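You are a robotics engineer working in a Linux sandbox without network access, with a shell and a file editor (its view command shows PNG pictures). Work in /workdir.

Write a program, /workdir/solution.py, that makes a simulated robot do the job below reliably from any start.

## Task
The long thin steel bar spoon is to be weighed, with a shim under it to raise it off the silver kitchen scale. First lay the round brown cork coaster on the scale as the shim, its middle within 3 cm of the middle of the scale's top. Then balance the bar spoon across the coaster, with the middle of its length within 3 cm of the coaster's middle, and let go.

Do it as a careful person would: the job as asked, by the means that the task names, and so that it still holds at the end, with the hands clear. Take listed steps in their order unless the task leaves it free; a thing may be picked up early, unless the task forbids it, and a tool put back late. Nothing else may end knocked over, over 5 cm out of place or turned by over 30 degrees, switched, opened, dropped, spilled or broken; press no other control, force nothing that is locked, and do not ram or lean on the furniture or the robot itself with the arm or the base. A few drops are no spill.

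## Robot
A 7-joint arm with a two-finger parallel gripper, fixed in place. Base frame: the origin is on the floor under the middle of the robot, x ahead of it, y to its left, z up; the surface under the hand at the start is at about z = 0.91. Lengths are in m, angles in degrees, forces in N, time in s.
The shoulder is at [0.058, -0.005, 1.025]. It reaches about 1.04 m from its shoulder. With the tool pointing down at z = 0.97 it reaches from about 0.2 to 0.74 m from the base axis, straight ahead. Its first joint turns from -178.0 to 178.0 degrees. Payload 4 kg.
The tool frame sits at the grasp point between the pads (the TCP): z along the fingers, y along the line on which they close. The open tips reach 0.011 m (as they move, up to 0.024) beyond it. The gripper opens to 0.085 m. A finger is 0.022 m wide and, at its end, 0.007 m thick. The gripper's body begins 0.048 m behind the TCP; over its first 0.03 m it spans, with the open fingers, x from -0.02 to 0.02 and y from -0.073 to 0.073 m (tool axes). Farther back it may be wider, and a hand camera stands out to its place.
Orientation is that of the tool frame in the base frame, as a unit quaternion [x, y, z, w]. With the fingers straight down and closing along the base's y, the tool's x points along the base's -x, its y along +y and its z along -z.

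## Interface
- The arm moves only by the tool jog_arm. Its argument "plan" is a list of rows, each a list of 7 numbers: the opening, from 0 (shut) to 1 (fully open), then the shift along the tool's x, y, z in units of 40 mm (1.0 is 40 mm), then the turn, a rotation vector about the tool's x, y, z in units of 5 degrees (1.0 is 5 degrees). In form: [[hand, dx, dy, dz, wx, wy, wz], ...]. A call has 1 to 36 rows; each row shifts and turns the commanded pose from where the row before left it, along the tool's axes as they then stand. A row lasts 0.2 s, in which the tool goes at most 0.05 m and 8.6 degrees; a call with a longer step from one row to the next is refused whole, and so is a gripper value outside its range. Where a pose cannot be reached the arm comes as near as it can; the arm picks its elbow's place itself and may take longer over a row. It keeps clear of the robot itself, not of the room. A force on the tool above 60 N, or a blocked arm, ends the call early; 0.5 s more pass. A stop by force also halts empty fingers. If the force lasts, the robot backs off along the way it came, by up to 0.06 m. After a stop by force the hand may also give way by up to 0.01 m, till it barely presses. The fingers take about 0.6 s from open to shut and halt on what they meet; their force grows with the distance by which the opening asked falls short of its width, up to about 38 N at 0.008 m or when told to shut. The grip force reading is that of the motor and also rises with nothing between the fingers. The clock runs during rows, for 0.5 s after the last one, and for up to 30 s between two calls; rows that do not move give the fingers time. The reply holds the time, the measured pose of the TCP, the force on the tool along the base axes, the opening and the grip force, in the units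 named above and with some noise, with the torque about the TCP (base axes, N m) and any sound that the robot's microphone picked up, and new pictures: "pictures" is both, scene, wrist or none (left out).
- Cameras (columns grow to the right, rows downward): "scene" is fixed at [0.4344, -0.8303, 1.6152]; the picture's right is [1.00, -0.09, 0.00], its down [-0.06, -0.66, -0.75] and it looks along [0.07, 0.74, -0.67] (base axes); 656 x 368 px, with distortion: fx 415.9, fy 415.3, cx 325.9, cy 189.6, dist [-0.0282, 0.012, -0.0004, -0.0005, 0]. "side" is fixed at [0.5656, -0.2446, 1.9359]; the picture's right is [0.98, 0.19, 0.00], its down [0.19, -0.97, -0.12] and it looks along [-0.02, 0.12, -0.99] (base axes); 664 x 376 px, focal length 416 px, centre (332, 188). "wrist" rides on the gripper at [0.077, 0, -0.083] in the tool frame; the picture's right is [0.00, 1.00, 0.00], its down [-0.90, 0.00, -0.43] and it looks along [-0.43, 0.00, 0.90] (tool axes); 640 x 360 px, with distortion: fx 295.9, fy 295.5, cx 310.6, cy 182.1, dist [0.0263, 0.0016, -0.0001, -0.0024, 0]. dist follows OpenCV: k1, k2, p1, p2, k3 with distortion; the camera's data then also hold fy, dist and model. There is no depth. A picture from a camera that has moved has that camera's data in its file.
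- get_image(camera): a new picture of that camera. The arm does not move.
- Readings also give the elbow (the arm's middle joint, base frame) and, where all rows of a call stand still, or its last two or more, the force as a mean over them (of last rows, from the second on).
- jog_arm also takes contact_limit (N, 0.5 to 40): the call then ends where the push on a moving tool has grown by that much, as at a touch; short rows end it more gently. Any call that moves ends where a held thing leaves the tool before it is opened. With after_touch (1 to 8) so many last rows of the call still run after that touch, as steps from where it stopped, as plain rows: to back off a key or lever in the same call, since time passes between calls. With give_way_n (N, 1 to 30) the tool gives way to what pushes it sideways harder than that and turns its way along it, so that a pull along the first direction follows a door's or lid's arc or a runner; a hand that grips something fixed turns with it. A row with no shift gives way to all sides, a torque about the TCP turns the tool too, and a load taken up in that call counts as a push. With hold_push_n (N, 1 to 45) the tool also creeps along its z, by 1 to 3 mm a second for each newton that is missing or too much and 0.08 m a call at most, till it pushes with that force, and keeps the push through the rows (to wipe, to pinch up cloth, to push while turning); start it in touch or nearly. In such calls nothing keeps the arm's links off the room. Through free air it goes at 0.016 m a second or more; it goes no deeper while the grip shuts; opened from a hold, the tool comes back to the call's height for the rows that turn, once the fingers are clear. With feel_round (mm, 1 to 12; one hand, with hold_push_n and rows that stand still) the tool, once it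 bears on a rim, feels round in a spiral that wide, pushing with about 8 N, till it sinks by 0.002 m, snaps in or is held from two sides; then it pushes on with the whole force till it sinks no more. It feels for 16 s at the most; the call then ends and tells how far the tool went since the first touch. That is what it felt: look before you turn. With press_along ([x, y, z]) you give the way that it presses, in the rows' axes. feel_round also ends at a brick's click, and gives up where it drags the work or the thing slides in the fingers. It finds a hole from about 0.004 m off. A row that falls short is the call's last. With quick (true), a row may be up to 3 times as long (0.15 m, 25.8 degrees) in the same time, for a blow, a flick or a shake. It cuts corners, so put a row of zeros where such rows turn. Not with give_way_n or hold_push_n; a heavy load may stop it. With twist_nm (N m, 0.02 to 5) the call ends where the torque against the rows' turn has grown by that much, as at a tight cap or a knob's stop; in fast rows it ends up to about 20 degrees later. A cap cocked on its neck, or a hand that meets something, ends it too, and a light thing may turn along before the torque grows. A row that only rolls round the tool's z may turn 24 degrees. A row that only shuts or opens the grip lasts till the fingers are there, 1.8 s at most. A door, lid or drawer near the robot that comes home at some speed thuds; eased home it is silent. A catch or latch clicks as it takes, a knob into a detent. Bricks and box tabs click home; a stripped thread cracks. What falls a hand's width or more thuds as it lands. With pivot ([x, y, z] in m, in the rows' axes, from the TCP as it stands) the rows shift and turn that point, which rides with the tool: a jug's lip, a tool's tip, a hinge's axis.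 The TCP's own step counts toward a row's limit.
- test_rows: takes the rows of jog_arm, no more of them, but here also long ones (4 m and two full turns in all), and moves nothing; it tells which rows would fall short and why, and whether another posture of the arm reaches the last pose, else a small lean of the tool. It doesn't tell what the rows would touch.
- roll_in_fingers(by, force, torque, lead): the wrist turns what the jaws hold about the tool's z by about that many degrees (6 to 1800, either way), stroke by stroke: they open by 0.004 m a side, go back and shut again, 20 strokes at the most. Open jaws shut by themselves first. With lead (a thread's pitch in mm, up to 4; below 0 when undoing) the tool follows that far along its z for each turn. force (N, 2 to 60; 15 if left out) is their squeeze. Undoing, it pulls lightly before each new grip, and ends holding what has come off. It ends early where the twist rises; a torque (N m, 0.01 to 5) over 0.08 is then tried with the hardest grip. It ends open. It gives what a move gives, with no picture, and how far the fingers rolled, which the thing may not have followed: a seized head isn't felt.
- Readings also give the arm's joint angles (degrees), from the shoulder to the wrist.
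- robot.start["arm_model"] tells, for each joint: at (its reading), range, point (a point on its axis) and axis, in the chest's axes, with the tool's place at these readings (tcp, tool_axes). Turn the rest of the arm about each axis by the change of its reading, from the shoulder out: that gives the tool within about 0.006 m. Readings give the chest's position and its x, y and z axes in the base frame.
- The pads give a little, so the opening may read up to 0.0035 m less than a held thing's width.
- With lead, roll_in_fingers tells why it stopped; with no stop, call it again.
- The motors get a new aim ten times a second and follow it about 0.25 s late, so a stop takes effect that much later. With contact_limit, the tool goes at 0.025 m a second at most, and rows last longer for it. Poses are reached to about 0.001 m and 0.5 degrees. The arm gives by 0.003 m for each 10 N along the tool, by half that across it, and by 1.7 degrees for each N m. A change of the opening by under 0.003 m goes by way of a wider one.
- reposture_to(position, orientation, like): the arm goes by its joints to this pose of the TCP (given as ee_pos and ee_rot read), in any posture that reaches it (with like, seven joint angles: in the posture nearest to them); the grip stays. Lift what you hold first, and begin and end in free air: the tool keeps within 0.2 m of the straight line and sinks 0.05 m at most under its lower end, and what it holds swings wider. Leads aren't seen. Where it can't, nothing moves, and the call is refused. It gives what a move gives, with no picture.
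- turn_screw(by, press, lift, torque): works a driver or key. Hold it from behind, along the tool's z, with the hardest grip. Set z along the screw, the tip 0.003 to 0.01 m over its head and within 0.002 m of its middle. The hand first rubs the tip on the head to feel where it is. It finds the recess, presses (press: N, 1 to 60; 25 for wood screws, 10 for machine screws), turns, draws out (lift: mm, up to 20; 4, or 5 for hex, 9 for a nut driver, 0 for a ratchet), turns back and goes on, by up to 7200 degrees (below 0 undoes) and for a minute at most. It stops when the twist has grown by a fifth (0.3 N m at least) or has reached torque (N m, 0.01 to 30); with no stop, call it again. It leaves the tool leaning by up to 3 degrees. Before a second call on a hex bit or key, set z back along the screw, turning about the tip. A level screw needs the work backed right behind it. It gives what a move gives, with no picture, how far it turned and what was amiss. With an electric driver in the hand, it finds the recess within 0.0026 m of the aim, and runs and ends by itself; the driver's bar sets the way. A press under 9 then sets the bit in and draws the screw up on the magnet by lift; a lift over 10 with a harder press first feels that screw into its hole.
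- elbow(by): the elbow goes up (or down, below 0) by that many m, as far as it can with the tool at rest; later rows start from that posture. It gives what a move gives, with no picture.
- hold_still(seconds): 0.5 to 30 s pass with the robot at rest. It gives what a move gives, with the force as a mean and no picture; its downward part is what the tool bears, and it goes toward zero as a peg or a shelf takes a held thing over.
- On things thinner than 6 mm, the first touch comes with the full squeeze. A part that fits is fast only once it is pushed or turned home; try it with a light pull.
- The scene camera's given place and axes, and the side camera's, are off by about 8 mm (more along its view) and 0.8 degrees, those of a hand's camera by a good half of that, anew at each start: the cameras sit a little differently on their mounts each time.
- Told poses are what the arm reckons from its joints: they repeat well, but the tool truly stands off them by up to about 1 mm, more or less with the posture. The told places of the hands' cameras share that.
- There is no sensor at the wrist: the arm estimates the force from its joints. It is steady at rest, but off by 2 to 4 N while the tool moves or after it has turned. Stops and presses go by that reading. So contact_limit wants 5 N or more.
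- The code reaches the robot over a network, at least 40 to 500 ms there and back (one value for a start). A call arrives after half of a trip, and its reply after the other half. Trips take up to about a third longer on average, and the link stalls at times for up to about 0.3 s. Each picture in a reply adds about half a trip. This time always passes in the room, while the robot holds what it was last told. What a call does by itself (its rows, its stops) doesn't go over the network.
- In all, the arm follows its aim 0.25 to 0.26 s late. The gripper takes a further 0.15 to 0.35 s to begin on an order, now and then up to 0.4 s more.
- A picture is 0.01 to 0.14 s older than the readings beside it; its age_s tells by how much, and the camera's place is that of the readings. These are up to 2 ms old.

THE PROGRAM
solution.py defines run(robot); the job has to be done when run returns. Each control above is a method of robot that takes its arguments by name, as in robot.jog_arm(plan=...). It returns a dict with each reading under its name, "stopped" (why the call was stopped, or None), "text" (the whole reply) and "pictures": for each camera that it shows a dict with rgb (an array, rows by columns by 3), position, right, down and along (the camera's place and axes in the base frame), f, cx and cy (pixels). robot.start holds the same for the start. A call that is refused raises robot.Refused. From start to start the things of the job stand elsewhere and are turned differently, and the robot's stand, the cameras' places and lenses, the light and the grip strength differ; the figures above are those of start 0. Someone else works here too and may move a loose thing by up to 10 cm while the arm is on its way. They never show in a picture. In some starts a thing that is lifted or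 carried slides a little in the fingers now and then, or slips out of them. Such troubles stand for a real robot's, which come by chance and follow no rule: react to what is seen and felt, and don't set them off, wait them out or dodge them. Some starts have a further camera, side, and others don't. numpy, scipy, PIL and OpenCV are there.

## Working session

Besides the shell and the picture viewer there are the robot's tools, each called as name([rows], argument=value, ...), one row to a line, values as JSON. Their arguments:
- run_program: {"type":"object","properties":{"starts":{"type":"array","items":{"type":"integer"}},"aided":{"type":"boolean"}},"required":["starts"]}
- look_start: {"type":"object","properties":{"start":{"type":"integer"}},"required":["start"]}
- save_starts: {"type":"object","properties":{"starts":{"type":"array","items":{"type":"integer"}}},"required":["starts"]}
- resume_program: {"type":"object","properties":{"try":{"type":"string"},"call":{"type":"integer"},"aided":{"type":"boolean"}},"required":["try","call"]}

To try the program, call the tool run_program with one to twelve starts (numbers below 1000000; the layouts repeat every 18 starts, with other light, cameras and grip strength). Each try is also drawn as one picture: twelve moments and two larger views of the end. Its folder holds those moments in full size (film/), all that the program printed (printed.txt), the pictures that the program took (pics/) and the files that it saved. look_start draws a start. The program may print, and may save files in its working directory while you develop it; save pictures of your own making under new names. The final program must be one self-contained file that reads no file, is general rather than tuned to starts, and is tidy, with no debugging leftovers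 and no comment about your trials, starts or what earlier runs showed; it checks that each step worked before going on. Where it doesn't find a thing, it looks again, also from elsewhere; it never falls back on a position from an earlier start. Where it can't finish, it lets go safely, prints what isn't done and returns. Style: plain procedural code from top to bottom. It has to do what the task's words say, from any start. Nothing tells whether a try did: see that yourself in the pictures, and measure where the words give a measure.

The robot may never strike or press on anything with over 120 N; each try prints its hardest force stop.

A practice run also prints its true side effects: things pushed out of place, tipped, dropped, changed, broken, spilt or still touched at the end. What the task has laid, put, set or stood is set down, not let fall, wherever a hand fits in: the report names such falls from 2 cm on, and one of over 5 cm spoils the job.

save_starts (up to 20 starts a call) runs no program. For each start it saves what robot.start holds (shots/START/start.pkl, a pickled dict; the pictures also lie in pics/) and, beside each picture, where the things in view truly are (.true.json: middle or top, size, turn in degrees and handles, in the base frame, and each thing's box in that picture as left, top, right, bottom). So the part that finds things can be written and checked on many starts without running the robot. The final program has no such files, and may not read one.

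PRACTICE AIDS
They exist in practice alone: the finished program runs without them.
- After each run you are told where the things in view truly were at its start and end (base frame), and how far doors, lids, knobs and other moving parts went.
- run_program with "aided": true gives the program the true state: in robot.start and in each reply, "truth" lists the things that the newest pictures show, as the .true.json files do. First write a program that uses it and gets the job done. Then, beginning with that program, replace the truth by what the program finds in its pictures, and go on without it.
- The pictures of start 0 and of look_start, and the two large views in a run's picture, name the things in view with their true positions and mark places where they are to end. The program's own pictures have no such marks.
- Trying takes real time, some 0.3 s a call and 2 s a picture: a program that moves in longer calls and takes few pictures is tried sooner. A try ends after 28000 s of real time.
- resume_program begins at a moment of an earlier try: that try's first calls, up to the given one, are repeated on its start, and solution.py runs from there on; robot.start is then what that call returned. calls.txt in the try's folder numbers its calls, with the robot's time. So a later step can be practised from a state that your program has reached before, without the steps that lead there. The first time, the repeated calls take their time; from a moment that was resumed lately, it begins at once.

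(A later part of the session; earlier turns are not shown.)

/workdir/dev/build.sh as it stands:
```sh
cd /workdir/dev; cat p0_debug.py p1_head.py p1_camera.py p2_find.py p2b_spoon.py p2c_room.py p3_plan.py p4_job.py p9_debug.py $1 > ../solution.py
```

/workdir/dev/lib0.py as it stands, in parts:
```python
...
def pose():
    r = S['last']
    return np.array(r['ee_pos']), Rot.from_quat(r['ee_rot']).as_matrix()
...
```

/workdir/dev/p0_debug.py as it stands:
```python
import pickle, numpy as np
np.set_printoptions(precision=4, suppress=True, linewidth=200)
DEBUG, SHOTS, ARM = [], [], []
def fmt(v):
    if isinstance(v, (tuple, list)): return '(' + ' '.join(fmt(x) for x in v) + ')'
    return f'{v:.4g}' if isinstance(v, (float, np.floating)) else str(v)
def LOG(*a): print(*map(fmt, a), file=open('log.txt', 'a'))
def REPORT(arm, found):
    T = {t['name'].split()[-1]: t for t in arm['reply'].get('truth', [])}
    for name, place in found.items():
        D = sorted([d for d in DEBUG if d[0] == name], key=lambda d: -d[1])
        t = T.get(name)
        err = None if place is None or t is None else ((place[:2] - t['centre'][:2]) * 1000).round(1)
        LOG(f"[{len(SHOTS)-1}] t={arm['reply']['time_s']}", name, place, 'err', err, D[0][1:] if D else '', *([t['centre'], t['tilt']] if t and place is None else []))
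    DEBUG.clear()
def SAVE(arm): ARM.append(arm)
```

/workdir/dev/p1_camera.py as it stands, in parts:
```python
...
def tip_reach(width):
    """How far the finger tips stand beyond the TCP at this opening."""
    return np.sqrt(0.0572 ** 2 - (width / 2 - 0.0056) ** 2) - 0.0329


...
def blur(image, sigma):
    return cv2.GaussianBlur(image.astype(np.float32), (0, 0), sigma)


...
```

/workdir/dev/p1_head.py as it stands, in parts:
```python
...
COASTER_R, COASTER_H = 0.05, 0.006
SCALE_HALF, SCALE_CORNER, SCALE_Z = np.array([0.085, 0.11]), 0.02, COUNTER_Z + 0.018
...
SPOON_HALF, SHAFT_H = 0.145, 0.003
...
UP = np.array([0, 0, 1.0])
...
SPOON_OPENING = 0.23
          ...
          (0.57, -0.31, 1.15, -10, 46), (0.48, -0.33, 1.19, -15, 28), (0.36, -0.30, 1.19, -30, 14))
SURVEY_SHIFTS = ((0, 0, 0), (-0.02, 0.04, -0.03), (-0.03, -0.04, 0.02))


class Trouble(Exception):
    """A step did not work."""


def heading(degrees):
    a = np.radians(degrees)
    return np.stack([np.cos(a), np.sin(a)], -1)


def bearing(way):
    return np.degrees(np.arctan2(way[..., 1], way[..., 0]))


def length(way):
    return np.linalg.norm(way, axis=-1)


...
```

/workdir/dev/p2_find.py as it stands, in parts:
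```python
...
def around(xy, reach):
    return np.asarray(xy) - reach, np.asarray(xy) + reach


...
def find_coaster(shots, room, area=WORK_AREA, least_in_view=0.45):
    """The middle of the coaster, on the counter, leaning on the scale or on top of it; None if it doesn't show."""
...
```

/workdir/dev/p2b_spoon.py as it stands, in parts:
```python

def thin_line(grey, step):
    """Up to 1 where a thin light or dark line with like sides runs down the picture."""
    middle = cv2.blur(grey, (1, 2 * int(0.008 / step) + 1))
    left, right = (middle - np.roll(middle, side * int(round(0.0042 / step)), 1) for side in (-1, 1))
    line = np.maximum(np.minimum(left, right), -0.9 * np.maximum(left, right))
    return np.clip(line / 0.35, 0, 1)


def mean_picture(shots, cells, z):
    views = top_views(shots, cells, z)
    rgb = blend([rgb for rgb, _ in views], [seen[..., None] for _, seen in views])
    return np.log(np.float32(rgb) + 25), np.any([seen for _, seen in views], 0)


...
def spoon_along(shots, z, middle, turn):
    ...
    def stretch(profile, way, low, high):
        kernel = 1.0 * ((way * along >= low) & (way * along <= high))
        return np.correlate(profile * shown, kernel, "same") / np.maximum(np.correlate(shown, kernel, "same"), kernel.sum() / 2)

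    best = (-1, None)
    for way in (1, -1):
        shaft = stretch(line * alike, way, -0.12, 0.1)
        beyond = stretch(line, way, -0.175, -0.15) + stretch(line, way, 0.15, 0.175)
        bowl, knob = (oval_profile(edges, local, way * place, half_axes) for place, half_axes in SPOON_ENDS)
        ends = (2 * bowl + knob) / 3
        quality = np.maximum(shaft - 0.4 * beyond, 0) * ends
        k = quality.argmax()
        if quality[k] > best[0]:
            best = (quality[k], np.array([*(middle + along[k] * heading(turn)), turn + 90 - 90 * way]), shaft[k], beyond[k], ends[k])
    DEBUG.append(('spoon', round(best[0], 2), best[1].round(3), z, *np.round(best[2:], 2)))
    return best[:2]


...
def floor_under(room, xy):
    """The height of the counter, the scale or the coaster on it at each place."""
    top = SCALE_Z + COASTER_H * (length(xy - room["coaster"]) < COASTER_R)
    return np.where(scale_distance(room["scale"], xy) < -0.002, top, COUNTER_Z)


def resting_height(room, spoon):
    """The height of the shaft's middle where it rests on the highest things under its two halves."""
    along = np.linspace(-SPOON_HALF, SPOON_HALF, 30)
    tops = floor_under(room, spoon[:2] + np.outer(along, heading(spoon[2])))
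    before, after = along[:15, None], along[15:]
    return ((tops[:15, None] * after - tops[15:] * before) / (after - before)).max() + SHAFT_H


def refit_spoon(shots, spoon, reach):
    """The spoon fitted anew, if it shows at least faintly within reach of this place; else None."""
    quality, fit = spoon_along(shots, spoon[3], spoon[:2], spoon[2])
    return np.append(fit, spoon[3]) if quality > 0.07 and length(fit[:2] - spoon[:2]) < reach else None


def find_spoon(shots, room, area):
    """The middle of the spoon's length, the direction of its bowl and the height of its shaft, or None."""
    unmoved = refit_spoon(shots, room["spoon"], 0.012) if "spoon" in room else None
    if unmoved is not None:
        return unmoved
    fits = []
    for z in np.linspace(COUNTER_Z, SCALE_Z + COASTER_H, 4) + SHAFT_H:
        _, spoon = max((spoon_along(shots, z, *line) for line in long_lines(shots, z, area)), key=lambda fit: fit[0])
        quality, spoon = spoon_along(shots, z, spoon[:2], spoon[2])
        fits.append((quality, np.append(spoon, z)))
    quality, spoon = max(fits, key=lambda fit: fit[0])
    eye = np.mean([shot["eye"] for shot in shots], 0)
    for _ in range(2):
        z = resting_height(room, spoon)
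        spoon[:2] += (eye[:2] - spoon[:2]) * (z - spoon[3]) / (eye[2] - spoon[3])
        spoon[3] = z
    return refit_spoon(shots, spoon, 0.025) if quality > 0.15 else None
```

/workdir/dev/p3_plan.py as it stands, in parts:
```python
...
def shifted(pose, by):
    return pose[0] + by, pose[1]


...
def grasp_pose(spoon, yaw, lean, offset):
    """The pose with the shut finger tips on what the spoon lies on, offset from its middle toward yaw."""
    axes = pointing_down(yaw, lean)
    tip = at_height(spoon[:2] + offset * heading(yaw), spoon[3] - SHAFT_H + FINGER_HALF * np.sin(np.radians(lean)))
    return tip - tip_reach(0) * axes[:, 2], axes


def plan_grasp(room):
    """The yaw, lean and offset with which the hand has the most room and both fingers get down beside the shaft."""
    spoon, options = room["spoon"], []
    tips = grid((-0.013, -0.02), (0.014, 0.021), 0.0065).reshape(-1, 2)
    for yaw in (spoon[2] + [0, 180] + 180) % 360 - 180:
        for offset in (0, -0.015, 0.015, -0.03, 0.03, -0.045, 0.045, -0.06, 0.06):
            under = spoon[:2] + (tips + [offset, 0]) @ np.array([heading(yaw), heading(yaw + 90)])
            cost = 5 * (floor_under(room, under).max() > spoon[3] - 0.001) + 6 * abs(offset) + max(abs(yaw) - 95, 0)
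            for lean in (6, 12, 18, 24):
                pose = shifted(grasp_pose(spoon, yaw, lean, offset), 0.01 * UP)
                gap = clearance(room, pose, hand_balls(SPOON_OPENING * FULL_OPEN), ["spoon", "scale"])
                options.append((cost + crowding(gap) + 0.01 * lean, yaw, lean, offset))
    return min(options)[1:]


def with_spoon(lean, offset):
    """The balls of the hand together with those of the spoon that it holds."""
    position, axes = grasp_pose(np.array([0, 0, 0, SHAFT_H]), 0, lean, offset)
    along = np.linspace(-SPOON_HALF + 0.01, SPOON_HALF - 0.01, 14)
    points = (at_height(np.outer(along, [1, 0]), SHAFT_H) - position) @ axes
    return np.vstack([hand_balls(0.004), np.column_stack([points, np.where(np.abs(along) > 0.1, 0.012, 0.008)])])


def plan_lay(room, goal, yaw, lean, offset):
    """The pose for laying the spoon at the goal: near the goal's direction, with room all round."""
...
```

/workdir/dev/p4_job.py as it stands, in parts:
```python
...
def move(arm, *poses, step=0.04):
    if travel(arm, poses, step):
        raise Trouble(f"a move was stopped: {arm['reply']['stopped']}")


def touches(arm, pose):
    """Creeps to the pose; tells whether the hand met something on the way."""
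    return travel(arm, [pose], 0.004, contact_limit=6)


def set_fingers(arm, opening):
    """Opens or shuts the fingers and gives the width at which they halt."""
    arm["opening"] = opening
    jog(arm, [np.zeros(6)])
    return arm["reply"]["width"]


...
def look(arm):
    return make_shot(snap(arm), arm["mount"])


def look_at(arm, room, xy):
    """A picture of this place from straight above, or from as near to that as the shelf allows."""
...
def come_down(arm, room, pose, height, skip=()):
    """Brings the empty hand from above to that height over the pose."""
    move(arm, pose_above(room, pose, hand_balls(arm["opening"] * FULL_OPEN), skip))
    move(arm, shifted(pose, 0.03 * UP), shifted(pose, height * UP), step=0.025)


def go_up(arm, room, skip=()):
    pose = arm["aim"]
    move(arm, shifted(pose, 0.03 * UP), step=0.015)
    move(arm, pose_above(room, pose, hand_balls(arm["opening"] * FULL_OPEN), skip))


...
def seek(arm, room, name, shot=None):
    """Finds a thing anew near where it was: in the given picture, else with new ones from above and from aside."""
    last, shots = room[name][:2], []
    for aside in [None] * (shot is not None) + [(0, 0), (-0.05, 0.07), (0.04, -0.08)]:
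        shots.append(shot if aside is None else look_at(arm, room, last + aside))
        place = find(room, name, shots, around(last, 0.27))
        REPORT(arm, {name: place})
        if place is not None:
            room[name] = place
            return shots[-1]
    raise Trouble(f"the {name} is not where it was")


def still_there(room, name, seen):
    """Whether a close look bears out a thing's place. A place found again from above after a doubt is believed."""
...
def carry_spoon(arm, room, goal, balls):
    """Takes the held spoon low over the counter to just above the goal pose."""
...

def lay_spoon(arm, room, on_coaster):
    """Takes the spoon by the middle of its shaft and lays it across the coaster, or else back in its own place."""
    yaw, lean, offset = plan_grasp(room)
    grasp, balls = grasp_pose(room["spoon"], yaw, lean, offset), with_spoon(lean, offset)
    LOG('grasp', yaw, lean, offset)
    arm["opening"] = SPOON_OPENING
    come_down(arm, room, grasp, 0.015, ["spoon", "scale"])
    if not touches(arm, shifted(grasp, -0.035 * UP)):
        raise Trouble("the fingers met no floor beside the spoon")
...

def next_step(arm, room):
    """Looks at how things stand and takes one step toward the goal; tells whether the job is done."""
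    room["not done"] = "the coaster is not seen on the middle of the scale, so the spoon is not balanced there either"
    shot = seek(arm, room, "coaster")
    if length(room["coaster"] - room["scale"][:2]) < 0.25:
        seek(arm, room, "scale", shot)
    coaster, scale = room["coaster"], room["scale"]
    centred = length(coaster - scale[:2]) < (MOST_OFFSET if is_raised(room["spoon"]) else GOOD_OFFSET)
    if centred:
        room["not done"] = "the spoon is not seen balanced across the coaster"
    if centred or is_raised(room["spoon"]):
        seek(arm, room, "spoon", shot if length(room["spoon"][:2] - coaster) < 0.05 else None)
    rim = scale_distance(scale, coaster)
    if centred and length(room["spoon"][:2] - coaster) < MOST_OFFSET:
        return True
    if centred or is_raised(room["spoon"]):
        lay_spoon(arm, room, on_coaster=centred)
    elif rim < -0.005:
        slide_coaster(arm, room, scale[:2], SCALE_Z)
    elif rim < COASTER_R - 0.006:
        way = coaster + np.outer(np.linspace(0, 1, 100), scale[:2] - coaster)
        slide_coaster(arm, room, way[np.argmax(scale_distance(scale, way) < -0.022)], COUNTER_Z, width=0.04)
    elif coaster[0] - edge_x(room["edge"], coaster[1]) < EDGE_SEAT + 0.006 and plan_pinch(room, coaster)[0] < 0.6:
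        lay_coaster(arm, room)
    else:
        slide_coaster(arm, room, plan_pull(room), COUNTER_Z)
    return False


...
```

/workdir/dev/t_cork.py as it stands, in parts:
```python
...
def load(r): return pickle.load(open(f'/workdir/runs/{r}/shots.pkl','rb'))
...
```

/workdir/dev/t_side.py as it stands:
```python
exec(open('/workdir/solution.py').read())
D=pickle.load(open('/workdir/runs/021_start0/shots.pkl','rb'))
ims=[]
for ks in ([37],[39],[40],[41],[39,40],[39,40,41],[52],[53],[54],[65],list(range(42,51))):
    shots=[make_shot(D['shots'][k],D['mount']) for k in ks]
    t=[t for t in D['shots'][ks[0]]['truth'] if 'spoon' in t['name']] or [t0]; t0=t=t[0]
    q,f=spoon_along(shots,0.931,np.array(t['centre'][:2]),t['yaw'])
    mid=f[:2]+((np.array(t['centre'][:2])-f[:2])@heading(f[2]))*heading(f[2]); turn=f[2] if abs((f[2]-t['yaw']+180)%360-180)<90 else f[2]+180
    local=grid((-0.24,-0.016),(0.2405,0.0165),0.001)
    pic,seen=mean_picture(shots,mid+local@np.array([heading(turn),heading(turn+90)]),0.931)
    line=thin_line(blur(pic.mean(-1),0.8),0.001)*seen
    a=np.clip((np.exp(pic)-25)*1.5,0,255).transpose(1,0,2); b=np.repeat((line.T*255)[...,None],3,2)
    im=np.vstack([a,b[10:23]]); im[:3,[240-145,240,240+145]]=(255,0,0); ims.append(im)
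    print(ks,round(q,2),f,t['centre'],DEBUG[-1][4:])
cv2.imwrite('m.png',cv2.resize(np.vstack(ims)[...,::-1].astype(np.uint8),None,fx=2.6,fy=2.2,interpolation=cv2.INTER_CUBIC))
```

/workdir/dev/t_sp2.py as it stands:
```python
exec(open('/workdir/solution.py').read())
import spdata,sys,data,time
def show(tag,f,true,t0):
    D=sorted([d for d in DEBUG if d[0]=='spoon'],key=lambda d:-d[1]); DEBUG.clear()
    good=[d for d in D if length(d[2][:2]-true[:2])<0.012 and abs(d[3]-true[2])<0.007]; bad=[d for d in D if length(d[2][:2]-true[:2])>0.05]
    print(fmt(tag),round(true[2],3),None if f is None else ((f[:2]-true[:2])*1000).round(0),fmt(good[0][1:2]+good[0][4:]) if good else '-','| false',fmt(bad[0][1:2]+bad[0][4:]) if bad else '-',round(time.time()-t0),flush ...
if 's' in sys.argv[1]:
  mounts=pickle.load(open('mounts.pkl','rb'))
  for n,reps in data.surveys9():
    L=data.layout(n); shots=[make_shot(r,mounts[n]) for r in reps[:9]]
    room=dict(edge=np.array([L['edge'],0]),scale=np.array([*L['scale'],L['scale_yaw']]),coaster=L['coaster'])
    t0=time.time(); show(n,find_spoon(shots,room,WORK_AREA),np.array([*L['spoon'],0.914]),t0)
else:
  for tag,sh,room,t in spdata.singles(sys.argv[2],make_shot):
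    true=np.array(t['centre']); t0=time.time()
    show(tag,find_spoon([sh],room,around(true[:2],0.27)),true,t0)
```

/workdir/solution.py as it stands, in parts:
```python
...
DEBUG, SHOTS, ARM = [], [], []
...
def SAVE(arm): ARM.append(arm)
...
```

View /workdir/dev/m.png

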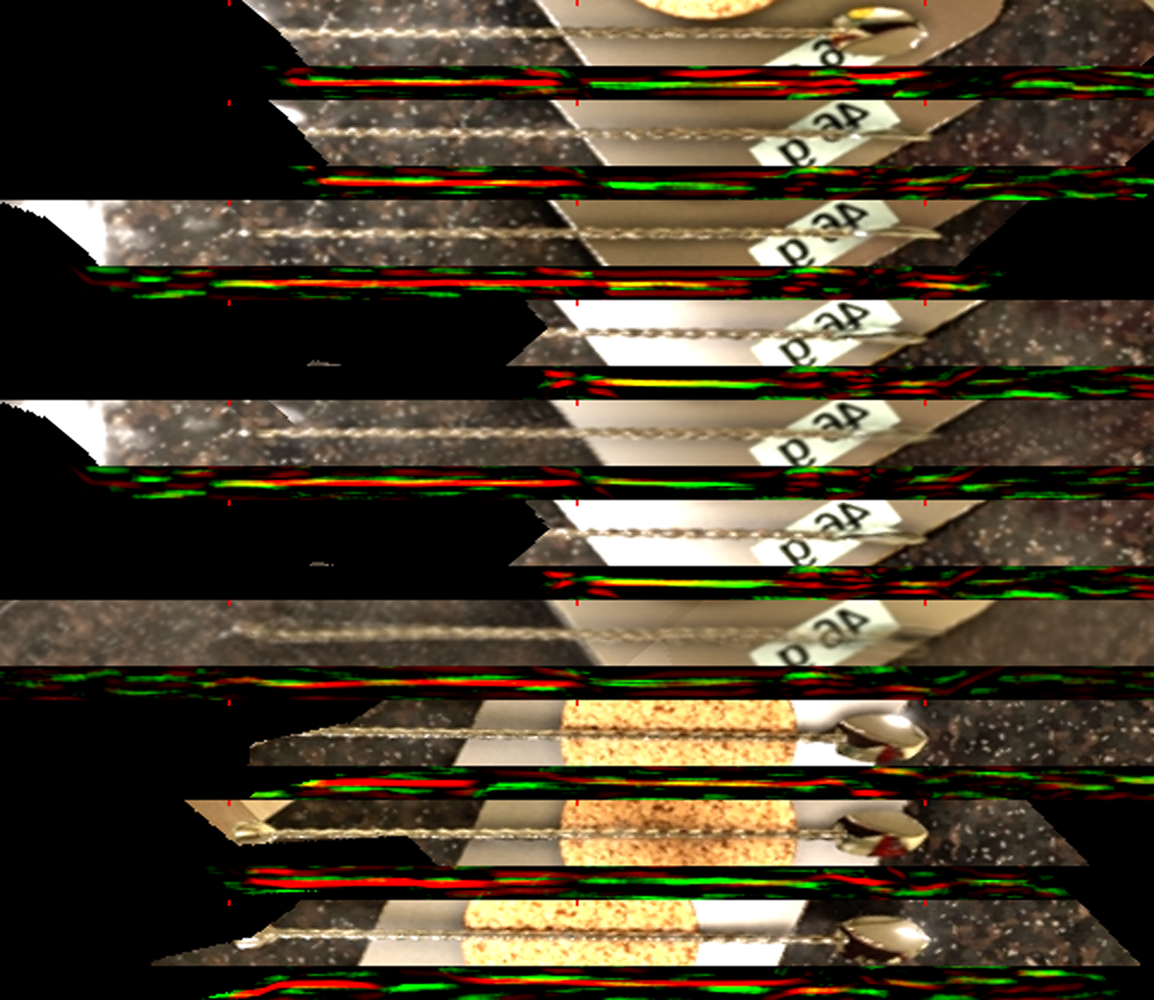

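```bash
cd /workdir/dev && python - <<'EOF'
s=open('p2b_spoon.py').read()
old=s[s.index('def thin_line'):s.index('def mean_picture')]
new='''def thin_line(grey, step):
    """Up to 1 where a thin line with like sides runs down the picture: lighter, darker or rippled by a twist."""
    def over_sides(image, span):
        middle = cv2.blur(image, (1, 2 * int(span / step) + 1))
        return [middle - np.roll(middle, side * int(round(0.0042 / step)), 1) for side in (-1, 1)]

    shade = over_sides(grey, 0.008)
    ripple = over_sides(np.log(np.minimum(np.abs(grey - cv2.blur(grey, (1, 2 * int(0.004 / step) + 1))), 0.08) + 0.008), 0.01)
    return np.clip(np.max([np.minimum(*shade) / 0.35, -np.maximum(*shade) / 0.39, (np.minimum(*ripple) - 0.2) / 0.7], 0), 0, 1)


'''
s=s.replace(old,new)
s=s.replace('''        ends = (2 * bowl + knob) / 3
''','''        edge_on = np.minimum(stretch(line, way, -0.145, -0.115), stretch(line, way, 0.115, 0.145)) - beyond / 2
        ends = np.maximum((2 * bowl + knob) / 3, 0.6 * edge_on)
''').replace("shaft[k], beyond[k], ends[k])","shaft[k], beyond[k], (2 * bowl[k] + knob[k]) / 3, edge_on[k])")
open('p2b_spoon.py','w').write(s)
EOF
sh build.sh && python t_side.py; (python t_sp2.py s > o_s.txt 2>&1 &) ; timeout 550 python t_sp2.py r 020 > o_020.txt 2>&1; cat o_s.txt o_020.txt
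```

```text
[37] 0.15 [  0.557   -0.2798 -45.    ] [0.555, -0.279, 0.93] (np.float64(0.6), np.float64(0.07), np.float64(0.26), np.float64(0.12))
[39] 0.12 [  0.5745  -0.2806 -42.9583] [0.563, -0.271, 0.93] (np.float64(0.7), np.float64(0.16), np.float64(0.02), np.float64(0.32))
[40] 0.12 [  0.5364  -0.2453 136.    ] [0.563, -0.271, 0.93] (np.float64(0.78), np.float64(0.35), np.float64(0.18), np.float64(-0.04))
[41] 0.05 [  0.6428  -0.3481 136.    ] [0.563, -0.271, 0.93] (np.float64(0.34), np.float64(0.0), np.float64(0.02), np.float64(0.27))
[39, 40] 0.12 [  0.5425  -0.2505 -43.375 ] [0.563, -0.271, 0.93] (np.float64(0.78), np.float64(0.54), np.float64(0.22), np.float64(-0.15))
[39, 40, 41] 0.13 [  0.5242  -0.2335 136.    ] [0.563, -0.271, 0.93] (np.float64(0.8), np.float64(0.12), np.float64(0.03), np.float64(0.3))
[52] 0.15 [  0.5765  -0.2829 -43.2708] [0.563, -0.271, 0.93] (np.float64(0.68), np.float64(0.22), np.float64(0.01), np.float64(0.43))
[53] 0.12 [  0.5745  -0.2821 -44.    ] [0.563, -0.271, 0.93] (np.float64(0.68), np.float64(0.52), np.float64(-0.0), np.float64(0.43))
[54] 0.05 [  0.5932  -0.3002 -44.    ] [0.563, -0.271, 0.93] (np.float64(0.48), np.float64(0.04), np.float64(0.11), np.float64(-0.02))
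[65] 0.14 [  0.5745  -0.2821 -44.    ] [0.563, -0.271, 0.93] (np.float64(0.6), np.float64(0.26), np.float64(-0.03), np.float64(0.45))
[42, 43, 44, 45, 46, 47, 48, 49, 50] 0.1 [  0.5438  -0.252  -45.4584] [0.563, -0.271, 0.93] (np.float64(0.62), np.float64(0.07), np.float64(0.09), np.float64(0.27))
36 0.914 [1. 1.] (0.49 0.94 0.21 0.57 -0.05) | false (0.08 0.39 0.06 0.04 0.35) 12
37 0.914 [0. 2.] (0.61 0.93 0.14 0.71 0.32) | false (0.04 0.18 0.07 0.25 0.01) 12
38 0.914 [-1. -1.] (0.59 0.92 0.11 0.67 -0.01) | false (0.09 0.55 0.08 0.17 -0.04) 12
39 0.914 [1. 2.] (0.59 0.95 0.14 0.66 0.12) | false (0.13 0.67 0.18 0.22 0.13) 12
40 0.914 [-0.  1.] (0.5 0.94 0.38 0.63 -0.15) | false (0.01 0.04 0.02 0.21 -0.01) 12
41 0.914 [1. 3.] (0.54 0.89 0.06 0.62 0.05) | false (0.06 0.32 0.23 0.26 -0.01) 12
42 0.914 [-0. -1.] (0.55 0.89 0.16 0.67 -0.01) | false (0.02 0.14 0.01 0.12 -0) 12
43 0.914 [1. 1.] (0.51 0.92 0.12 0.58 0.24) | false (0.13 0.69 0 0.19 0) 12
44 0.914 [ 2. -0.] (0.52 0.96 0.32 0.62 0.04) | false (0.09 0.5 0.03 0.18 -0.01) 12
(0 28) 0.914 [0. 0.] (0.4 0.89 0.49 0.57 -0.06) | false (0.06 0.27 0.16 -0.02 0.46) 5
(0 40) 0.93 None - | false (0.05 0.39 0.01 0.12 -0.01) 5
(0 41) 0.93 None - | false (0.05 0.28 0 0.05 0.29) 5
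(0 42) 0.93 None - | false (0.09 0.34 0.08 0.29 -0.04) 5
(15 35) 0.914 [2. 0.] (0.35 0.8 0.37 0.54 0.15) | false (0.05 0.11 0.04 0.02 0.78) 4
(15 47) 0.914 [ 2. -0.] (0.33 0.78 0.22 0.48 0.05) | false (0.07 0.44 0 0.06 0.27) 5
(15 58) 0.936 [ 0. -0.] (0.25 0.64 0.2 0.44 -0.1) | false (0.05 0.39 0.01 0.13 -0.01) 5
(15 61) 0.936 [1. 0.] (0.37 0.73 0.16 0.55 0.12) | false (0.06 0.39 0.01 0.14 -0.01) 5
(16 48) 0.914 [ 1. -0.] (0.36 0.84 0.32 0.51 0.23) | false (0.11 0.54 0.16 0.23 0.07) 5
(16 54) 0.914 [2. 1.] (0.39 0.87 0.31 0.52 0.2) | false (0.08 0.48 0 0.16 -0) 4
(16 58) 0.936 [ 0. -0.] (0.26 0.68 0.09 0.4 0.26) | false (0.07 0.23 0.05 0.32 -0.02) 4
(16 69) 0.936 [ 1. -0.] (0.26 0.72 0.02 0.36 0.13) | false (0.05 0.26 0.01 0.18 -0) 4
(16 83) 0.914 [ 1. -1.] (0.43 0.84 0.13 0.54 0.31) | false (0.04 0.35 0.18 0.13 0.02) 4
(16 88) 0.936 [-2.  0.] (0.2 0.77 0.04 0.27 0.04) | false (0.08 0.51 0.12 0.17 -0.06) 4
(2 27) 0.914 [-1. -1.] (0.48 0.87 0.21 0.62 0.25) | false (0.04 0.22 0.01 0.18 0) 4
(2 39) 0.914 [-1. -1.] (0.53 0.87 0.16 0.66 0.24) | false (0.05 0.31 0.01 0.11 0.28) 4
(2 42) 0.936 [ 2. -3.] (0.36 0.8 0.18 0.49 0.43) | false (0.08 0.42 0.03 0.2 0.09) 4
(3 29) 0.914 [1. 1.] (0.52 0.9 0.25 0.64 0.22) | false (0.04 0.33 0.12 0.12 -0.06) 4
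(3 32) 0.936 [ 1. -0.] (0.17 0.59 0.08 0.3 -0.04) | false (0.03 0.2 0 0.05 0.23) 5
(3 34) 0.936 None (0.13 0.43 0.12 0.01 0.58) | false (0.04 0.36 0.24 0.14 -0.12) 4
(3 37) 0.936 [ 1. -1.] (0.25 0.7 0.06 0.37 0.41) | false (0.09 0.38 0.01 0.23 0.03) 4
(5 32) 0.914 [-2. -1.] (0.48 0.88 0.19 0.6 0.25) | false (0.04 0.34 0.27 0.16 -0.04) 4
(5 44) 0.924 [-1. -6.] (0.23 0.86 0.02 0.27 -0.01) | false (0.07 0.26 0 0.08 0.49) 4
(5 47) 0.936 [-4.  1.] (0.29 0.78 0.36 0.46 -0.18) | false (0.05 0.3 0 0.18 0.07) 5
```

```bash
cd /workdir/dev && python - <<'EOF'
s=open('p2b_spoon.py').read()
s=s.replace('''        edge_on = np.minimum(stretch(line, way, -0.145, -0.115), stretch(line, way, 0.115, 0.145)) - beyond / 2
        ends = np.maximum((2 * bowl + knob) / 3, 0.6 * edge_on)
''','''        ends = (2 * bowl + knob) / 3
''').replace("shaft[k], beyond[k], (2 * bowl[k] + knob[k]) / 3, edge_on[k])","shaft[k], beyond[k], ends[k])")
open('p2b_spoon_v3.py','w').write(s)
EOF
for v in v2 v3; do cat p0_debug.py p1_head.py p1_camera.py p2_find.py p2b_spoon_$v.py p2c_room.py > lib_$v.py; sed "s#/workdir/solution.py#lib_$v.py#" t_sp2.py > t_sp2_$v.py; done
(for b in 019 020 021; do python t_sp2_v2.py r $b; done > o_v2.txt 2>&1 &) ; for b in 019 020 021; do timeout 500 python t_sp2_v3.py r $b; done > o_v3.txt 2>&1; sleep 5
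paste -d'\n' o_v2.txt o_v3.txt | sed -E 's/\(([0-9.]+) [0-9. -]+\) \| false \(([0-9.]+) .*/true \1 false \2/' | paste - - | cut -c1-130
```

```text
(83 14) 0.914 [2. 0.] true 0.46 false 0.04	(83 14) 0.914 [2. 0.] true 0.41 false 0.05
(83 17) 0.936 None true 0.18 false 0.05	(83 17) 0.936 None true 0.18 false 0.06
(83 19) 0.936 None true 0.09 false 0.05	(83 19) 0.936 None true 0.12 false 0.04
(83 20) 0.936 [ 3. -1.] true 0.24 false 0.04	(83 20) 0.936 [ 3. -2.] true 0.25 false 0.04
(84 14) 0.914 [ 1. -1.] true 0.36 false 0.06	(84 14) 0.914 [ 0. -1.] true 0.35 false 0.06
(84 17) 0.936 [ 2. -2.] true 0.38 false 0.07	(84 17) 0.936 [ 2. -1.] true 0.42 false 0.06
(85 17) 0.914 [1. 0.] true 0.42 false 0.06	(85 17) 0.914 [1. 0.] true 0.43 false 0.06
(85 20) 0.936 None true 0.15 false 0.06	(85 20) 0.936 [-1.  0.] true 0.18 false 0.03
(85 22) 0.936 None true 0.1 false 0.07	(85 22) 0.936 [-1.  1.] true 0.14 false 0.05
(85 23) 0.936 None true 0.06 false 0.04	(85 23) 0.936 [0. 1.] true 0.23 false 0.05
(86 14) 0.914 [ 0. -0.] true 0.53 false 0.03	(86 14) 0.914 [ 0. -0.] true 0.55 false 0.04
(86 17) 0.936 [ 0. -1.] true 0.18 false 0.05	(86 17) 0.936 [ 0. -1.] true 0.18 false 0.09
(87 18) 0.914 [ 1. -2.] true 0.38 false 0.09	(87 18) 0.914 [ 1. -2.] true 0.38 false 0.08
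(87 21) 0.936 [-1. -2.] true 0.37 false 0.04	(87 21) 0.936 [-2. -1.] true 0.32 false 0.05
(88 16) 0.914 [ 1. -1.] true 0.36 false 0.1	(88 16) 0.914 [ 1. -1.] true 0.36 false 0.1
(88 19) 0.936 [ 1. -2.] true 0.26 false 0.08	(88 19) 0.936 [ 2. -1.] true 0.25 false 0.04
(89 18) 0.914 [-4.  0.] true 0.57 false 0.04	(89 18) 0.914 [-5.  0.] true 0.47 false 0.04
(89 21) 0.936 [-0. -0.] true 0.3 false 0.06	(89 21) 0.936 [-0. -1.] true 0.31 false 0.06
(91 16) 0.914 [ 1. -2.] true 0.51 false 0.09	(91 16) 0.914 [ 1. -2.] true 0.5 false 0.08
(91 19) 0.936 [-1. -2.] true 0.22 false 0.12	(91 19) 0.936 [-0. -2.] true 0.24 false 0.07
(99 16) 0.914 [-2. -0.] true 0.51 false 0.06	(99 16) 0.914 [-1. -0.] true 0.53 false 0.05
(99 19) 0.936 [1. 0.] true 0.29 false 0.04	(99 19) 0.936 [ 1. -0.] true 0.4 false 0.09
(0 28) 0.914 [0. 0.] true 0.45 false 0.03	(0 28) 0.914 [0. 0.] true 0.4 false 0.04
(0 40) 0.93 None - | false (0.05 0.35 0.02 0.13) 4	(0 40) 0.93 None - | false (0.05 0.39 0.01 0.12) 5
(0 41) 0.93 None - | false (0.04 0.2 0.11 0.27) 4	(0 41) 0.93 None - | false (0.04 0.29 0.01 0.12) 7
(0 42) 0.93 None - | false (0.06 0.25 0.04 0.24) 4	(0 42) 0.93 None - | false (0.06 0.36 0.05 0.17) 5
(15 35) 0.914 [2. 1.] true 0.37 false 0.04	(15 35) 0.914 [2. 0.] true 0.35 false 0.04
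(15 47) 0.914 [ 2. -0.] true 0.34 false 0.07	(15 47) 0.914 [ 2. -0.] true 0.33 false 0.07
(15 58) 0.936 [ 1. -1.] true 0.25 false 0.04	(15 58) 0.936 [ 0. -0.] true 0.25 false 0.05
(15 61) 0.936 [1. 0.] true 0.38 false 0.05	(15 61) 0.936 [1. 0.] true 0.37 false 0.06
(16 48) 0.914 [ 1. -0.] true 0.37 false 0.11	(16 48) 0.914 [ 1. -0.] true 0.36 false 0.11
(16 54) 0.914 [2. 1.] true 0.39 false 0.08	(16 54) 0.914 [2. 1.] true 0.39 false 0.08
(16 58) 0.936 [ 0. -0.] true 0.22 false 0.04	(16 58) 0.936 [ 0. -0.] true 0.26 false 0.07
(16 69) 0.936 [ 1. -0.] true 0.23 false 0.04	(16 69) 0.936 [ 1. -0.] true 0.26 false 0.05
(16 83) 0.914 [ 1. -1.] true 0.43 false 0.04	(16 83) 0.914 [ 1. -1.] true 0.43 false 0.04
(16 88) 0.936 [-2.  0.] true 0.2 false 0.06	(16 88) 0.936 [-2.  0.] true 0.2 false 0.08
(2 27) 0.914 [-1. -1.] true 0.49 false 0.04	(2 27) 0.914 [-1. -1.] true 0.48 false 0.04
(2 39) 0.914 [-1. -1.] true 0.53 false 0.03	(2 39) 0.914 [-1. -1.] true 0.53 false 0.04
(2 42) 0.936 [ 2. -3.] true 0.35 false 0.07	(2 42) 0.936 [ 2. -3.] true 0.36 false 0.08
(3 29) 0.914 [1. 1.] true 0.53 false 0.04	(3 29) 0.914 [1. 1.] true 0.52 false 0.04
(3 32) 0.936 None true 0.16 false 0.06	(3 32) 0.936 [ 1. -0.] true 0.17 false 0.02
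(3 34) 0.936 None true 0.06 false 0.07	(3 34) 0.936 None true 0.12 false 0.04
(3 37) 0.936 [ 1. -1.] true 0.23 false 0.06	(3 37) 0.936 [ 1. -1.] true 0.25 false 0.09
(5 32) 0.914 [-2. -1.] true 0.5 false 0.04	(5 32) 0.914 [-2. -1.] true 0.48 false 0.04
(5 44) 0.924 [-1. -5.] true 0.23 false 0.12	(5 44) 0.924 [-1. -6.] true 0.23 false 0.11
(5 47) 0.936 [-2. -2.] true 0.3 false 0.03	(5 47) 0.936 [-4.  1.] true 0.29 false 0.05
(0 26) 0.914 [-0.  0.] true 0.48 false 0.04	(0 26) 0.914 [-0.  0.] true 0.45 false 0.04
(0 37) 0.93 None true 0.14 false 0.06	(0 37) 0.93 [ 2. -1.] true 0.16 false 0.08
(0 39) 0.93 None - | false (0.08 0.31 0.02 0.26) 4	(0 39) 0.93 None - | false (0.08 0.32 0.02 0.24) 5
(0 40) 0.93 None - | false (0.08 0.3 0.02 0.26) 4	(0 40) 0.93 None - | false (0.08 0.3 0.04 0.26) 5
(0 41) 0.93 None - | false (0.05 0.32 0 0.16) 4	(0 41) 0.93 None - | false (0.05 0.39 0 0.12) 5
(3 29) 0.914 [ 2. -0.] true 0.48 false 0.04	(3 29) 0.914 [ 2. -0.] true 0.46 false 0.03
(3 31) 0.936 [ 2. -1.] true 0.19 false 0.06	(3 31) 0.936 [ 1. -2.] true 0.19 false 0.03
(3 33) 0.936 [ 2. -2.] true 0.21 false 0.02	(3 33) 0.936 [ 3. -1.] true 0.22 false 0.02
```

```bash
cd /workdir/dev && cp p2b_spoon_v3.py p2b_spoon.py && cp p4_job.py p4_job_v2.py && python - <<'EOF'
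s=open('p2b_spoon.py').read()
s=s.replace('def find_spoon(shots, room, area):','def find_spoon(shots, room, area, faint=False):')
s=s.replace('''    return refit_spoon(shots, spoon, 0.025) if quality > 0.15 else None''','''    return refit_spoon(shots, spoon, 0.06 if faint else 0.025) if faint or quality > 0.15 else None''')
open('p2b_spoon.py','w').write(s)

s=open('p3_plan.py').read()
old='''            cost = 5 * (floor_under(room, under).max() > spoon[3] - 0.001) + 6 * abs(offset) + max(abs(yaw) - 95, 0)
'''
new='''            depth = spoon[3] - floor_under(room, under).max()
            cost = 5 * (depth < 0.001) + 0.25 * (depth < 2 * SHAFT_H) + 6 * abs(offset) + max(abs(yaw) - 95, 0)
'''
assert old in s
open('p3_plan.py','w').write(s.replace(old,new))

s=open('p4_job.py').read()
old=s[s.index('def lay_spoon'):s.index('def next_step')]
new='''def pinch_spoon(arm, room, grasp):
    """Feels for what the spoon lies on and shuts the fingers just above it; tells whether they have the shaft."""
    arm["opening"] = SPOON_OPENING
    come_down(arm, room, grasp, 0.015, ["spoon", "scale"])
    if not touches(arm, shifted(grasp, -0.035 * UP)):
        raise Trouble("the fingers met no floor beside the spoon")
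    move(arm, shifted(arm["aim"], max(0.0008, grasp[0][2] - 0.009 - arm["aim"][0][2]) * UP))
    return 0.0012 < set_fingers(arm, 0) < 0.008


def set_spoon_down(arm, room, grip, on_coaster):
    """Brings the held spoon down on the coaster, if that is wanted and still there, or else in its own place."""
    balls = with_spoon(*grip[1:])
    if on_coaster:
        lay = plan_lay(room, np.array([*room["coaster"], room["scale"][2], SCALE_Z + COASTER_H + SHAFT_H]), *grip)
        carry_spoon(arm, room, lay, balls)
        seen = find_coaster([look(arm)], room, around(room["coaster"], 0.12), least_in_view=0.3)
        REPORT(arm, {"coaster": seen})
        on_coaster = still_there(room, "coaster", seen)
    if not on_coaster:
        lay = plan_lay(room, room["spoon's own place"], *grip)
        carry_spoon(arm, room, lay, balls)
    touches(arm, shifted(lay, -0.008 * UP))
    move(arm, shifted(arm["aim"], 0.0005 * UP))
    LOG('release', arm["reply"]["width"], arm["aim"][0] - lay[0])


def spoon_under(room, pose, offset):
    """Where the spoon comes to lie when it leaves the hand in this pose."""
    yaw, tip = bearing(pose[1][:, 0]), pose[0] + tip_reach(0) * pose[1][:, 2]
    spoon = np.append(tip[:2] - offset * heading(yaw), yaw)
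    return np.append(spoon, resting_height(room, spoon))


def lay_spoon(arm, room, on_coaster):
    """Takes the spoon by the middle of its shaft, sets it down and lets go."""
    grip = plan_grasp(room)
    LOG('grasp', *grip)
    if pinch_spoon(arm, room, grasp_pose(room["spoon"], *grip)):
        try:
            set_spoon_down(arm, room, grip, on_coaster)
        finally:
            room["spoon"] = spoon_under(room, arm["aim"], grip[2])
    set_fingers(arm, SPOON_OPENING)
    go_up(arm, room, ["spoon", "scale"])


def retrieve_spoon(arm, room):
    """Lays a spoon that shows only faintly, as when it has rolled on its side, flat in its own place again."""
    last = room["spoon"][:2]
    spoon = find_spoon([look_at(arm, room, last + aside) for aside in ASIDES[:2]], room, around(last, 0.22), faint=True)
    REPORT(arm, {"spoon": spoon})
    if spoon is None or length(spoon[:2] - last) > 0.08:
        raise Trouble("the spoon is not where it was")
    room["spoon"] = spoon
    lay_spoon(arm, room, on_coaster=False)


'''
s=s.replace(old,new)
s=s.replace("[None] * (shot is not None) + [(0, 0), (-0.05, 0.07), (0.04, -0.08)]","[None] * (shot is not None) + ASIDES")
old='''        seek(arm, room, "spoon", shot if length(room["spoon"][:2] - coaster) < 0.05 else None)
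'''
new='''        try:
            seek(arm, room, "spoon", shot if length(room["spoon"][:2] - coaster) < 0.05 else None)
        except Unseen:
            retrieve_spoon(arm, room)
            return False
'''
assert old in s
s=s.replace(old,new).replace('''    raise Trouble(f"the {name} is not where it was")''','''    raise Unseen(f"the {name} is not where it was")''')
open('p4_job.py','w').write(s)

s=open('p1_head.py').read()
s=s.replace('''(-0.03, -0.04, 0.02))
''','''(-0.03, -0.04, 0.02))
ASIDES = [(0, 0), (-0.05, 0.07), (0.04, -0.08)]
''').replace('''    """A step did not work."""
''','''    """A step did not work."""


class Unseen(Trouble):
    """A thing does not show where it was."""
''')
open('p1_head.py','w').write(s)
EOF
grep -n "the held thing" ../runs/021_start0/calls.txt | head; sed -n 118,140p ../runs/021_start0/calls.txt | cut -c1-200
```

```text
118 231.7 s jog_arm
119 250.7 s jog_arm
120 251.5 s jog_arm
121 255.1 s jog_arm
122 255.8 s jog_arm
123 257.9 s jog_arm
124 259.9 s jog_arm
125 261.8 s jog_arm
126 262.5 s jog_arm
127 264.1 s jog_arm
128 265.2 s jog_arm
129 266.4 s jog_arm
130 267.8 s jog_arm
131 269.8 s jog_arm
132 270.5 s jog_arm
133 274.2 s jog_arm
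134 274.9 s jog_arm
135 279.3 s jog_arm
136 280.1 s jog_arm
137 285.0 s jog_arm
138 285.7 s jog_arm
139 291.8 s reposture_to
140 292.6 s jog_arm
```

```bash
cd /workdir/dev && cat > x_rolled.py <<'EOF'
_survey = survey
def survey(arm, room):
    room.setdefault("spoon", np.array([0.5568, -0.2799, -45, 0.931]))
    room.setdefault("spoon's own place", np.array([0.729, 0.098, 0, 0.913]))
    _survey(arm, room)
EOF
sh build.sh x_rolled.py
```

```text
(no output)
```

resume_program(try="021_start0", call=134, aided=true)

```text
start 0: the program ran to its end; ended at 429 s after 62 calls; force stops 0; side effects: none; picture: runs/022_start0/film.png
truly, at the start (base frame, m): coaster middle [0.481, -0.051, 0.913], turned -88.0 degrees; kitchen scale middle [0.555, -0.36, 0.919], turned 101.0 degrees; bar spoon middle [0.73, 0.097, 0.914], turned 0.0 degrees; kitchen scale tare button middle [0.628, -0.289, 0.929], slid to -0.0 (shut 0.0, open 0.002)
truly, at the end (base frame, m): coaster middle [0.555, -0.357, 0.931], turned -102.0 degrees; kitchen scale middle [0.555, -0.36, 0.919], turned 101.0 degrees; bar spoon middle [0.556, -0.355, 0.936], turned -55.0 degrees; kitchen scale tare button middle [0.628, -0.289, 0.929], slid to -0.0 (shut 0.0, open 0.002); pineapple middle [0.85, -0.33, 1.045], turned -90.0 degrees
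truly, parts that move: kitchen scale tare button slides from 0 (shut) to 2 (open) mm: -0 at the start, -0 to -0 on the way, -0 at the end; tap spout turns from 0 (shut) to 60 (open) degrees: 0 at the start, 0 to 0 on the way, 0 at the end; top back bar drawer slides from 0 (shut) to 475 (open) mm: 0 at the start, 0 to 0 on the way, 0 at the end; second back bar drawer slides from 0 (shut) to 475 (open) mm: 0 at the start, 0 to 0 on the way, 0 at the end; tap lever turns from 0 (shut) to 40 (open) degrees: 0 at the start, 0 to 0 on the way, 0 at the end
Done: the coaster lies on the middle of the scale, with the spoon balanced across it.
```

```bash
cd /workdir/dev && cut -c1-170 ../runs/022_start0/log.txt; python - <<'EOF'
import pickle
D=pickle.load(open('/workdir/runs/022_start0/shots.pkl','rb'))
for k,r in enumerate(D['shots']):
    for t in r.get('truth',[]):
        if 'spoon' in t['name'] and k>7: print(k,t['centre'],t['yaw'],t['tilt'])
EOF
```

```text
[8] t=302.1 edge [0.3783 0.0005] err None (1 0.98)
[8] t=302.1 scale [  0.5542  -0.3589 101.3903] err [-0.8  1.1] (0.64 [  0.5542  -0.3589 101.3903] 0.64 1 1)
[8] t=302.1 coaster [ 0.5522 -0.3564] err [-0.8  1.6] (0.87 [ 0.5522 -0.3564] 0.934 1 0.26 1 1)
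[8] t=302.1 spoon None err None (0.1 [  0.54   -0.249 134.   ] 0.929 0.58 0.07 0.18) (0.563 -0.271 0.93) 91
posts ([ 0.7663 -0.001 ] [ 0.8333 -0.325 ])
[9] t=330.5 coaster [ 0.5525 -0.357 ] err [-0.5  1. ] (0.89 [ 0.5525 -0.357 ] 0.934 1 0.13 1 0.95)
[9] t=330.5 scale [  0.5543  -0.3598 101.5038] err [-0.7  0.2] (0.65 [  0.5543  -0.3598 101.5038] 0.66 0.95 0.99)
[10] t=335.1 spoon None err None (0.11 [  0.546  -0.254 316.417] 0.921 0.76 0.37 0.18) (0.563 -0.271 0.93) 91
[11] t=341.5 spoon None err None (0.14 [  0.544  -0.252 315.959] 0.929 0.76 0.36 0.22) (0.563 -0.271 0.93) 91
[12] t=348.2 spoon None err None (0.14 [  0.546  -0.253 317.354] 0.913 0.75 0.36 0.22) (0.563 -0.271 0.93) 91
[14] t=357.5 spoon [  0.5435  -0.2517 676.2711   0.9267] err [-19.5  19.3] (0.13 [  0.544  -0.253 315.854] 0.929 0.77 0.36 0.21)
grasp -43.73 6 0
stopped stopped in row 10: the force on the tool changed by as much as was asked; the commanded pose now lies on the row's line, as far along as the tool got [ 0.5418 -0.
carry [0.5583 0.1    0.981 ] -6.412e-15 0
stopped stopped in row 14: the force on the tool changed by as much as was asked; the commanded pose now lies on the row's line, as far along as the tool got [0.7264 0.09
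release 0.0041 [-0.0001  0.0003 -0.0004]
[15] t=389.5 coaster [ 0.5524 -0.3567] err [-0.6  1.3] (0.9 [ 0.5524 -0.3567] 0.934 1 0.11 1 0.95)
[15] t=389.5 scale [  0.5541  -0.3596 101.4275] err [-0.9  0.4] (0.71 [  0.5541  -0.3596 101.4275] 0.71 0.96 1)
[16] t=397.7 spoon [  0.7577   0.092  357.375    0.913 ] err [ 0.7 -0. ] (0.53 [  0.758   0.092 357.375] 0.913 0.9 0.23 0.65)
grasp -2.625 12 -0.03
stopped stopped in row 7: the force on the tool changed by as much as was asked; the commanded pose now lies on the row's line, as far along as the tool got [0.7225 0.093
carry [0.5083 0.1    0.981 ] -2.553 -55
[17] t=419.0 coaster [ 0.5522 -0.3562] err [-0.8  1.8] (0.87 [ 0.5522 -0.3562] 0.934 1 0.15 0.82 0.94)
stopped stopped in row 8: the force on the tool changed by as much as was asked; the commanded pose now lies on the row's line, as far along as the tool got [ 0.5333 -0.3
release 0.0041 [ 0.0009 -0.0002 -0.0001]
[18] t=429.1 coaster [ 0.5543 -0.3561] err [-0.7  0.9] (0.89 [ 0.5543 -0.3561] 0.934 1 0.14 1 0.96)
[18] t=429.1 scale [  0.5543  -0.3597 101.4832] err [-0.7  0.3] (0.62 [  0.5543  -0.3597 101.4832] 0.62 0.95 1)
[18] t=429.1 spoon [  0.5553  -0.3545 -54.7012   0.937 ] err [-0.7  0.5] (0.23 [  0.555  -0.354 -54.701] 0.937 0.74 0.04 0.32)
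8 [0.563, -0.271, 0.93] -44.0 91
9 [0.563, -0.271, 0.93] -44.0 91
10 [0.563, -0.271, 0.93] -44.0 91
11 [0.563, -0.271, 0.93] -44.0 91
12 [0.563, -0.271, 0.93] -44.0 91
13 [0.563, -0.271, 0.93] -44.0 91
14 [0.563, -0.271, 0.93] -44.0 91
15 [0.757, 0.092, 0.914] -3.0 0
16 [0.757, 0.092, 0.914] -3.0 0
17 [0.554, -0.356, 0.959] -55.0 0
18 [0.556, -0.355, 0.936] -55.0 4
```

```bash
cd /workdir/dev && mkdir -p bak && cp p[0-9]*.py bak/ && cat > final.sh <<'EOF'
cd /workdir/dev
cat p1_head.py p1_camera.py p2_find.py p2b_spoon.py p2c_room.py p3_plan.py p4_job.py | grep -vE '^\s*(DEBUG\.append|LOG|REPORT|SHOTS\.append|SAVE)\(' > ../solution.py
EOF
sh final.sh; cd ..; awk 'length>120{print FILENAME":"NR": "length": "$0}' solution.py; python -m pyflakes solution.py 2>&1 | head; for c in $(grep -oE '\b[A-Z][A-Z_]{2,}\b' solution.py | sort -u); do n=$(grep -cw $c solution.py); [ $n -lt 2 ] && echo once $c; done; for f in $(grep -oP '^def \K\w+' solution.py); do n=$(grep -cw $f solution.py); [ $n -lt 2 ] && echo unused $f; done; wc solution.py
```

```text
solution.py:158: 122:                                             grains[a][i - half:i + half + 1, j - half:j + half + 1], cv2.TM_CCOEFF_NORMED)
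solution.py:160: 127:                     if fit[u, v] < 0.55 or not (0 < u < 2 * reach and 0 < v < 2 * reach) or (fit > 0.7 * fit[u, v]).sum() > 14:
solution.py:162: 122:                     shift = np.array([u + peak_offset(fit[u - 1:u + 2, v]), v + peak_offset(fit[u, v - 1:v + 2])]) - reach
solution.py:303: 121:             place, in_view, on_edge = snap_outline(shots, coaster_outline(), [*cells[cell], 0], z, (0.012, 0.006, 0.004))
solution.py:306: 122:             rank = quality - 0.4 * abs(share - np.interp(rim, [0, 0.005, COASTER_R - 0.005, COASTER_R], [1, 0.5, 0.5, 0]))
solution.py:350: 126:     ripple = over_sides(np.log(np.minimum(np.abs(grey - cv2.blur(grey, (1, 2 * int(0.004 / step) + 1))), 0.08) + 0.008), 0.01)
solution.py:351: 127:     return np.clip(np.max([np.minimum(*shade) / 0.35, -np.maximum(*shade) / 0.39, (np.minimum(*ripple) - 0.2) / 0.7], 0), 0, 1)
solution.py:380: 122:         near, far = shifts[ndimage.map_coordinates(blur(line, 1), [rows + 0 * columns, columns], order=1).sum(1).argmax()]
solution.py:391: 128:         return np.correlate(profile * shown, kernel, "same") / np.maximum(np.correlate(shown, kernel, "same"), kernel.sum() / 2)
solution.py:402: 133:             best = (quality[k], np.array([*(middle + along[k] * heading(turn)), turn + 90 - 90 * way]), shaft[k], beyond[k], ends[k])
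solution.py:491: 122:     place, in_view, on_edge = snap_outline(shots, outline, [edge_x(edge, y), y, -np.degrees(edge[1])], COUNTER_Z, reaches)
solution.py:519: 126:     slopes = [np.abs(ndimage.gaussian_filter(np.log(rgb.mean(-1) + 25), (5, 1.3), order=order)) for order in ((0, 1), (1, 0))]
solution.py:538: 125:         edges, seen = (np.split(image, 4) for image in upright_edges(shot, np.vstack([cells + k * across for k in offsets])))
solution.py:584: 126:     return start[0] + np.outer(shares, end[0] - start[0]), start[1] @ Rotation.from_rotvec(np.outer(shares, turn)).as_matrix()
solution.py:612: 121:     prints.append((np.minimum(length(xy - scale[:2] - button), length(xy - scale[:2] + button)) - 0.01, SCALE_Z + 0.003))
solution.py:646: 121:     costs = [crowding(clearance(room, between(low, high, np.linspace(0, 1, 10)), balls, skip)).sum() for high in options]
solution.py:665: 131:     cost = span * (0.3 + 4 * (crowding(rim) + 2000 * np.maximum(EDGE_SEAT - 0.002 - seat[:, 1:].min(1, keepdims=True), 0)).mean(1))
solution.py:706: 126:         cost = 0.1 + first[k] + (pull_costs(room, np.tile(vias[k], (len(goals[::2]), 1)), goals[::2])[0] + at_goal[::2]).min()
python3.13: No module named pyflakes
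once BORDER_CONSTANT
once BORDER_REPLICATE
once MORPH_ELLIPSE
once TM_CCOEFF_NORMED
once WARP_INVERSE_MAP
unused run
 1156  7239 56010 solution.py
```

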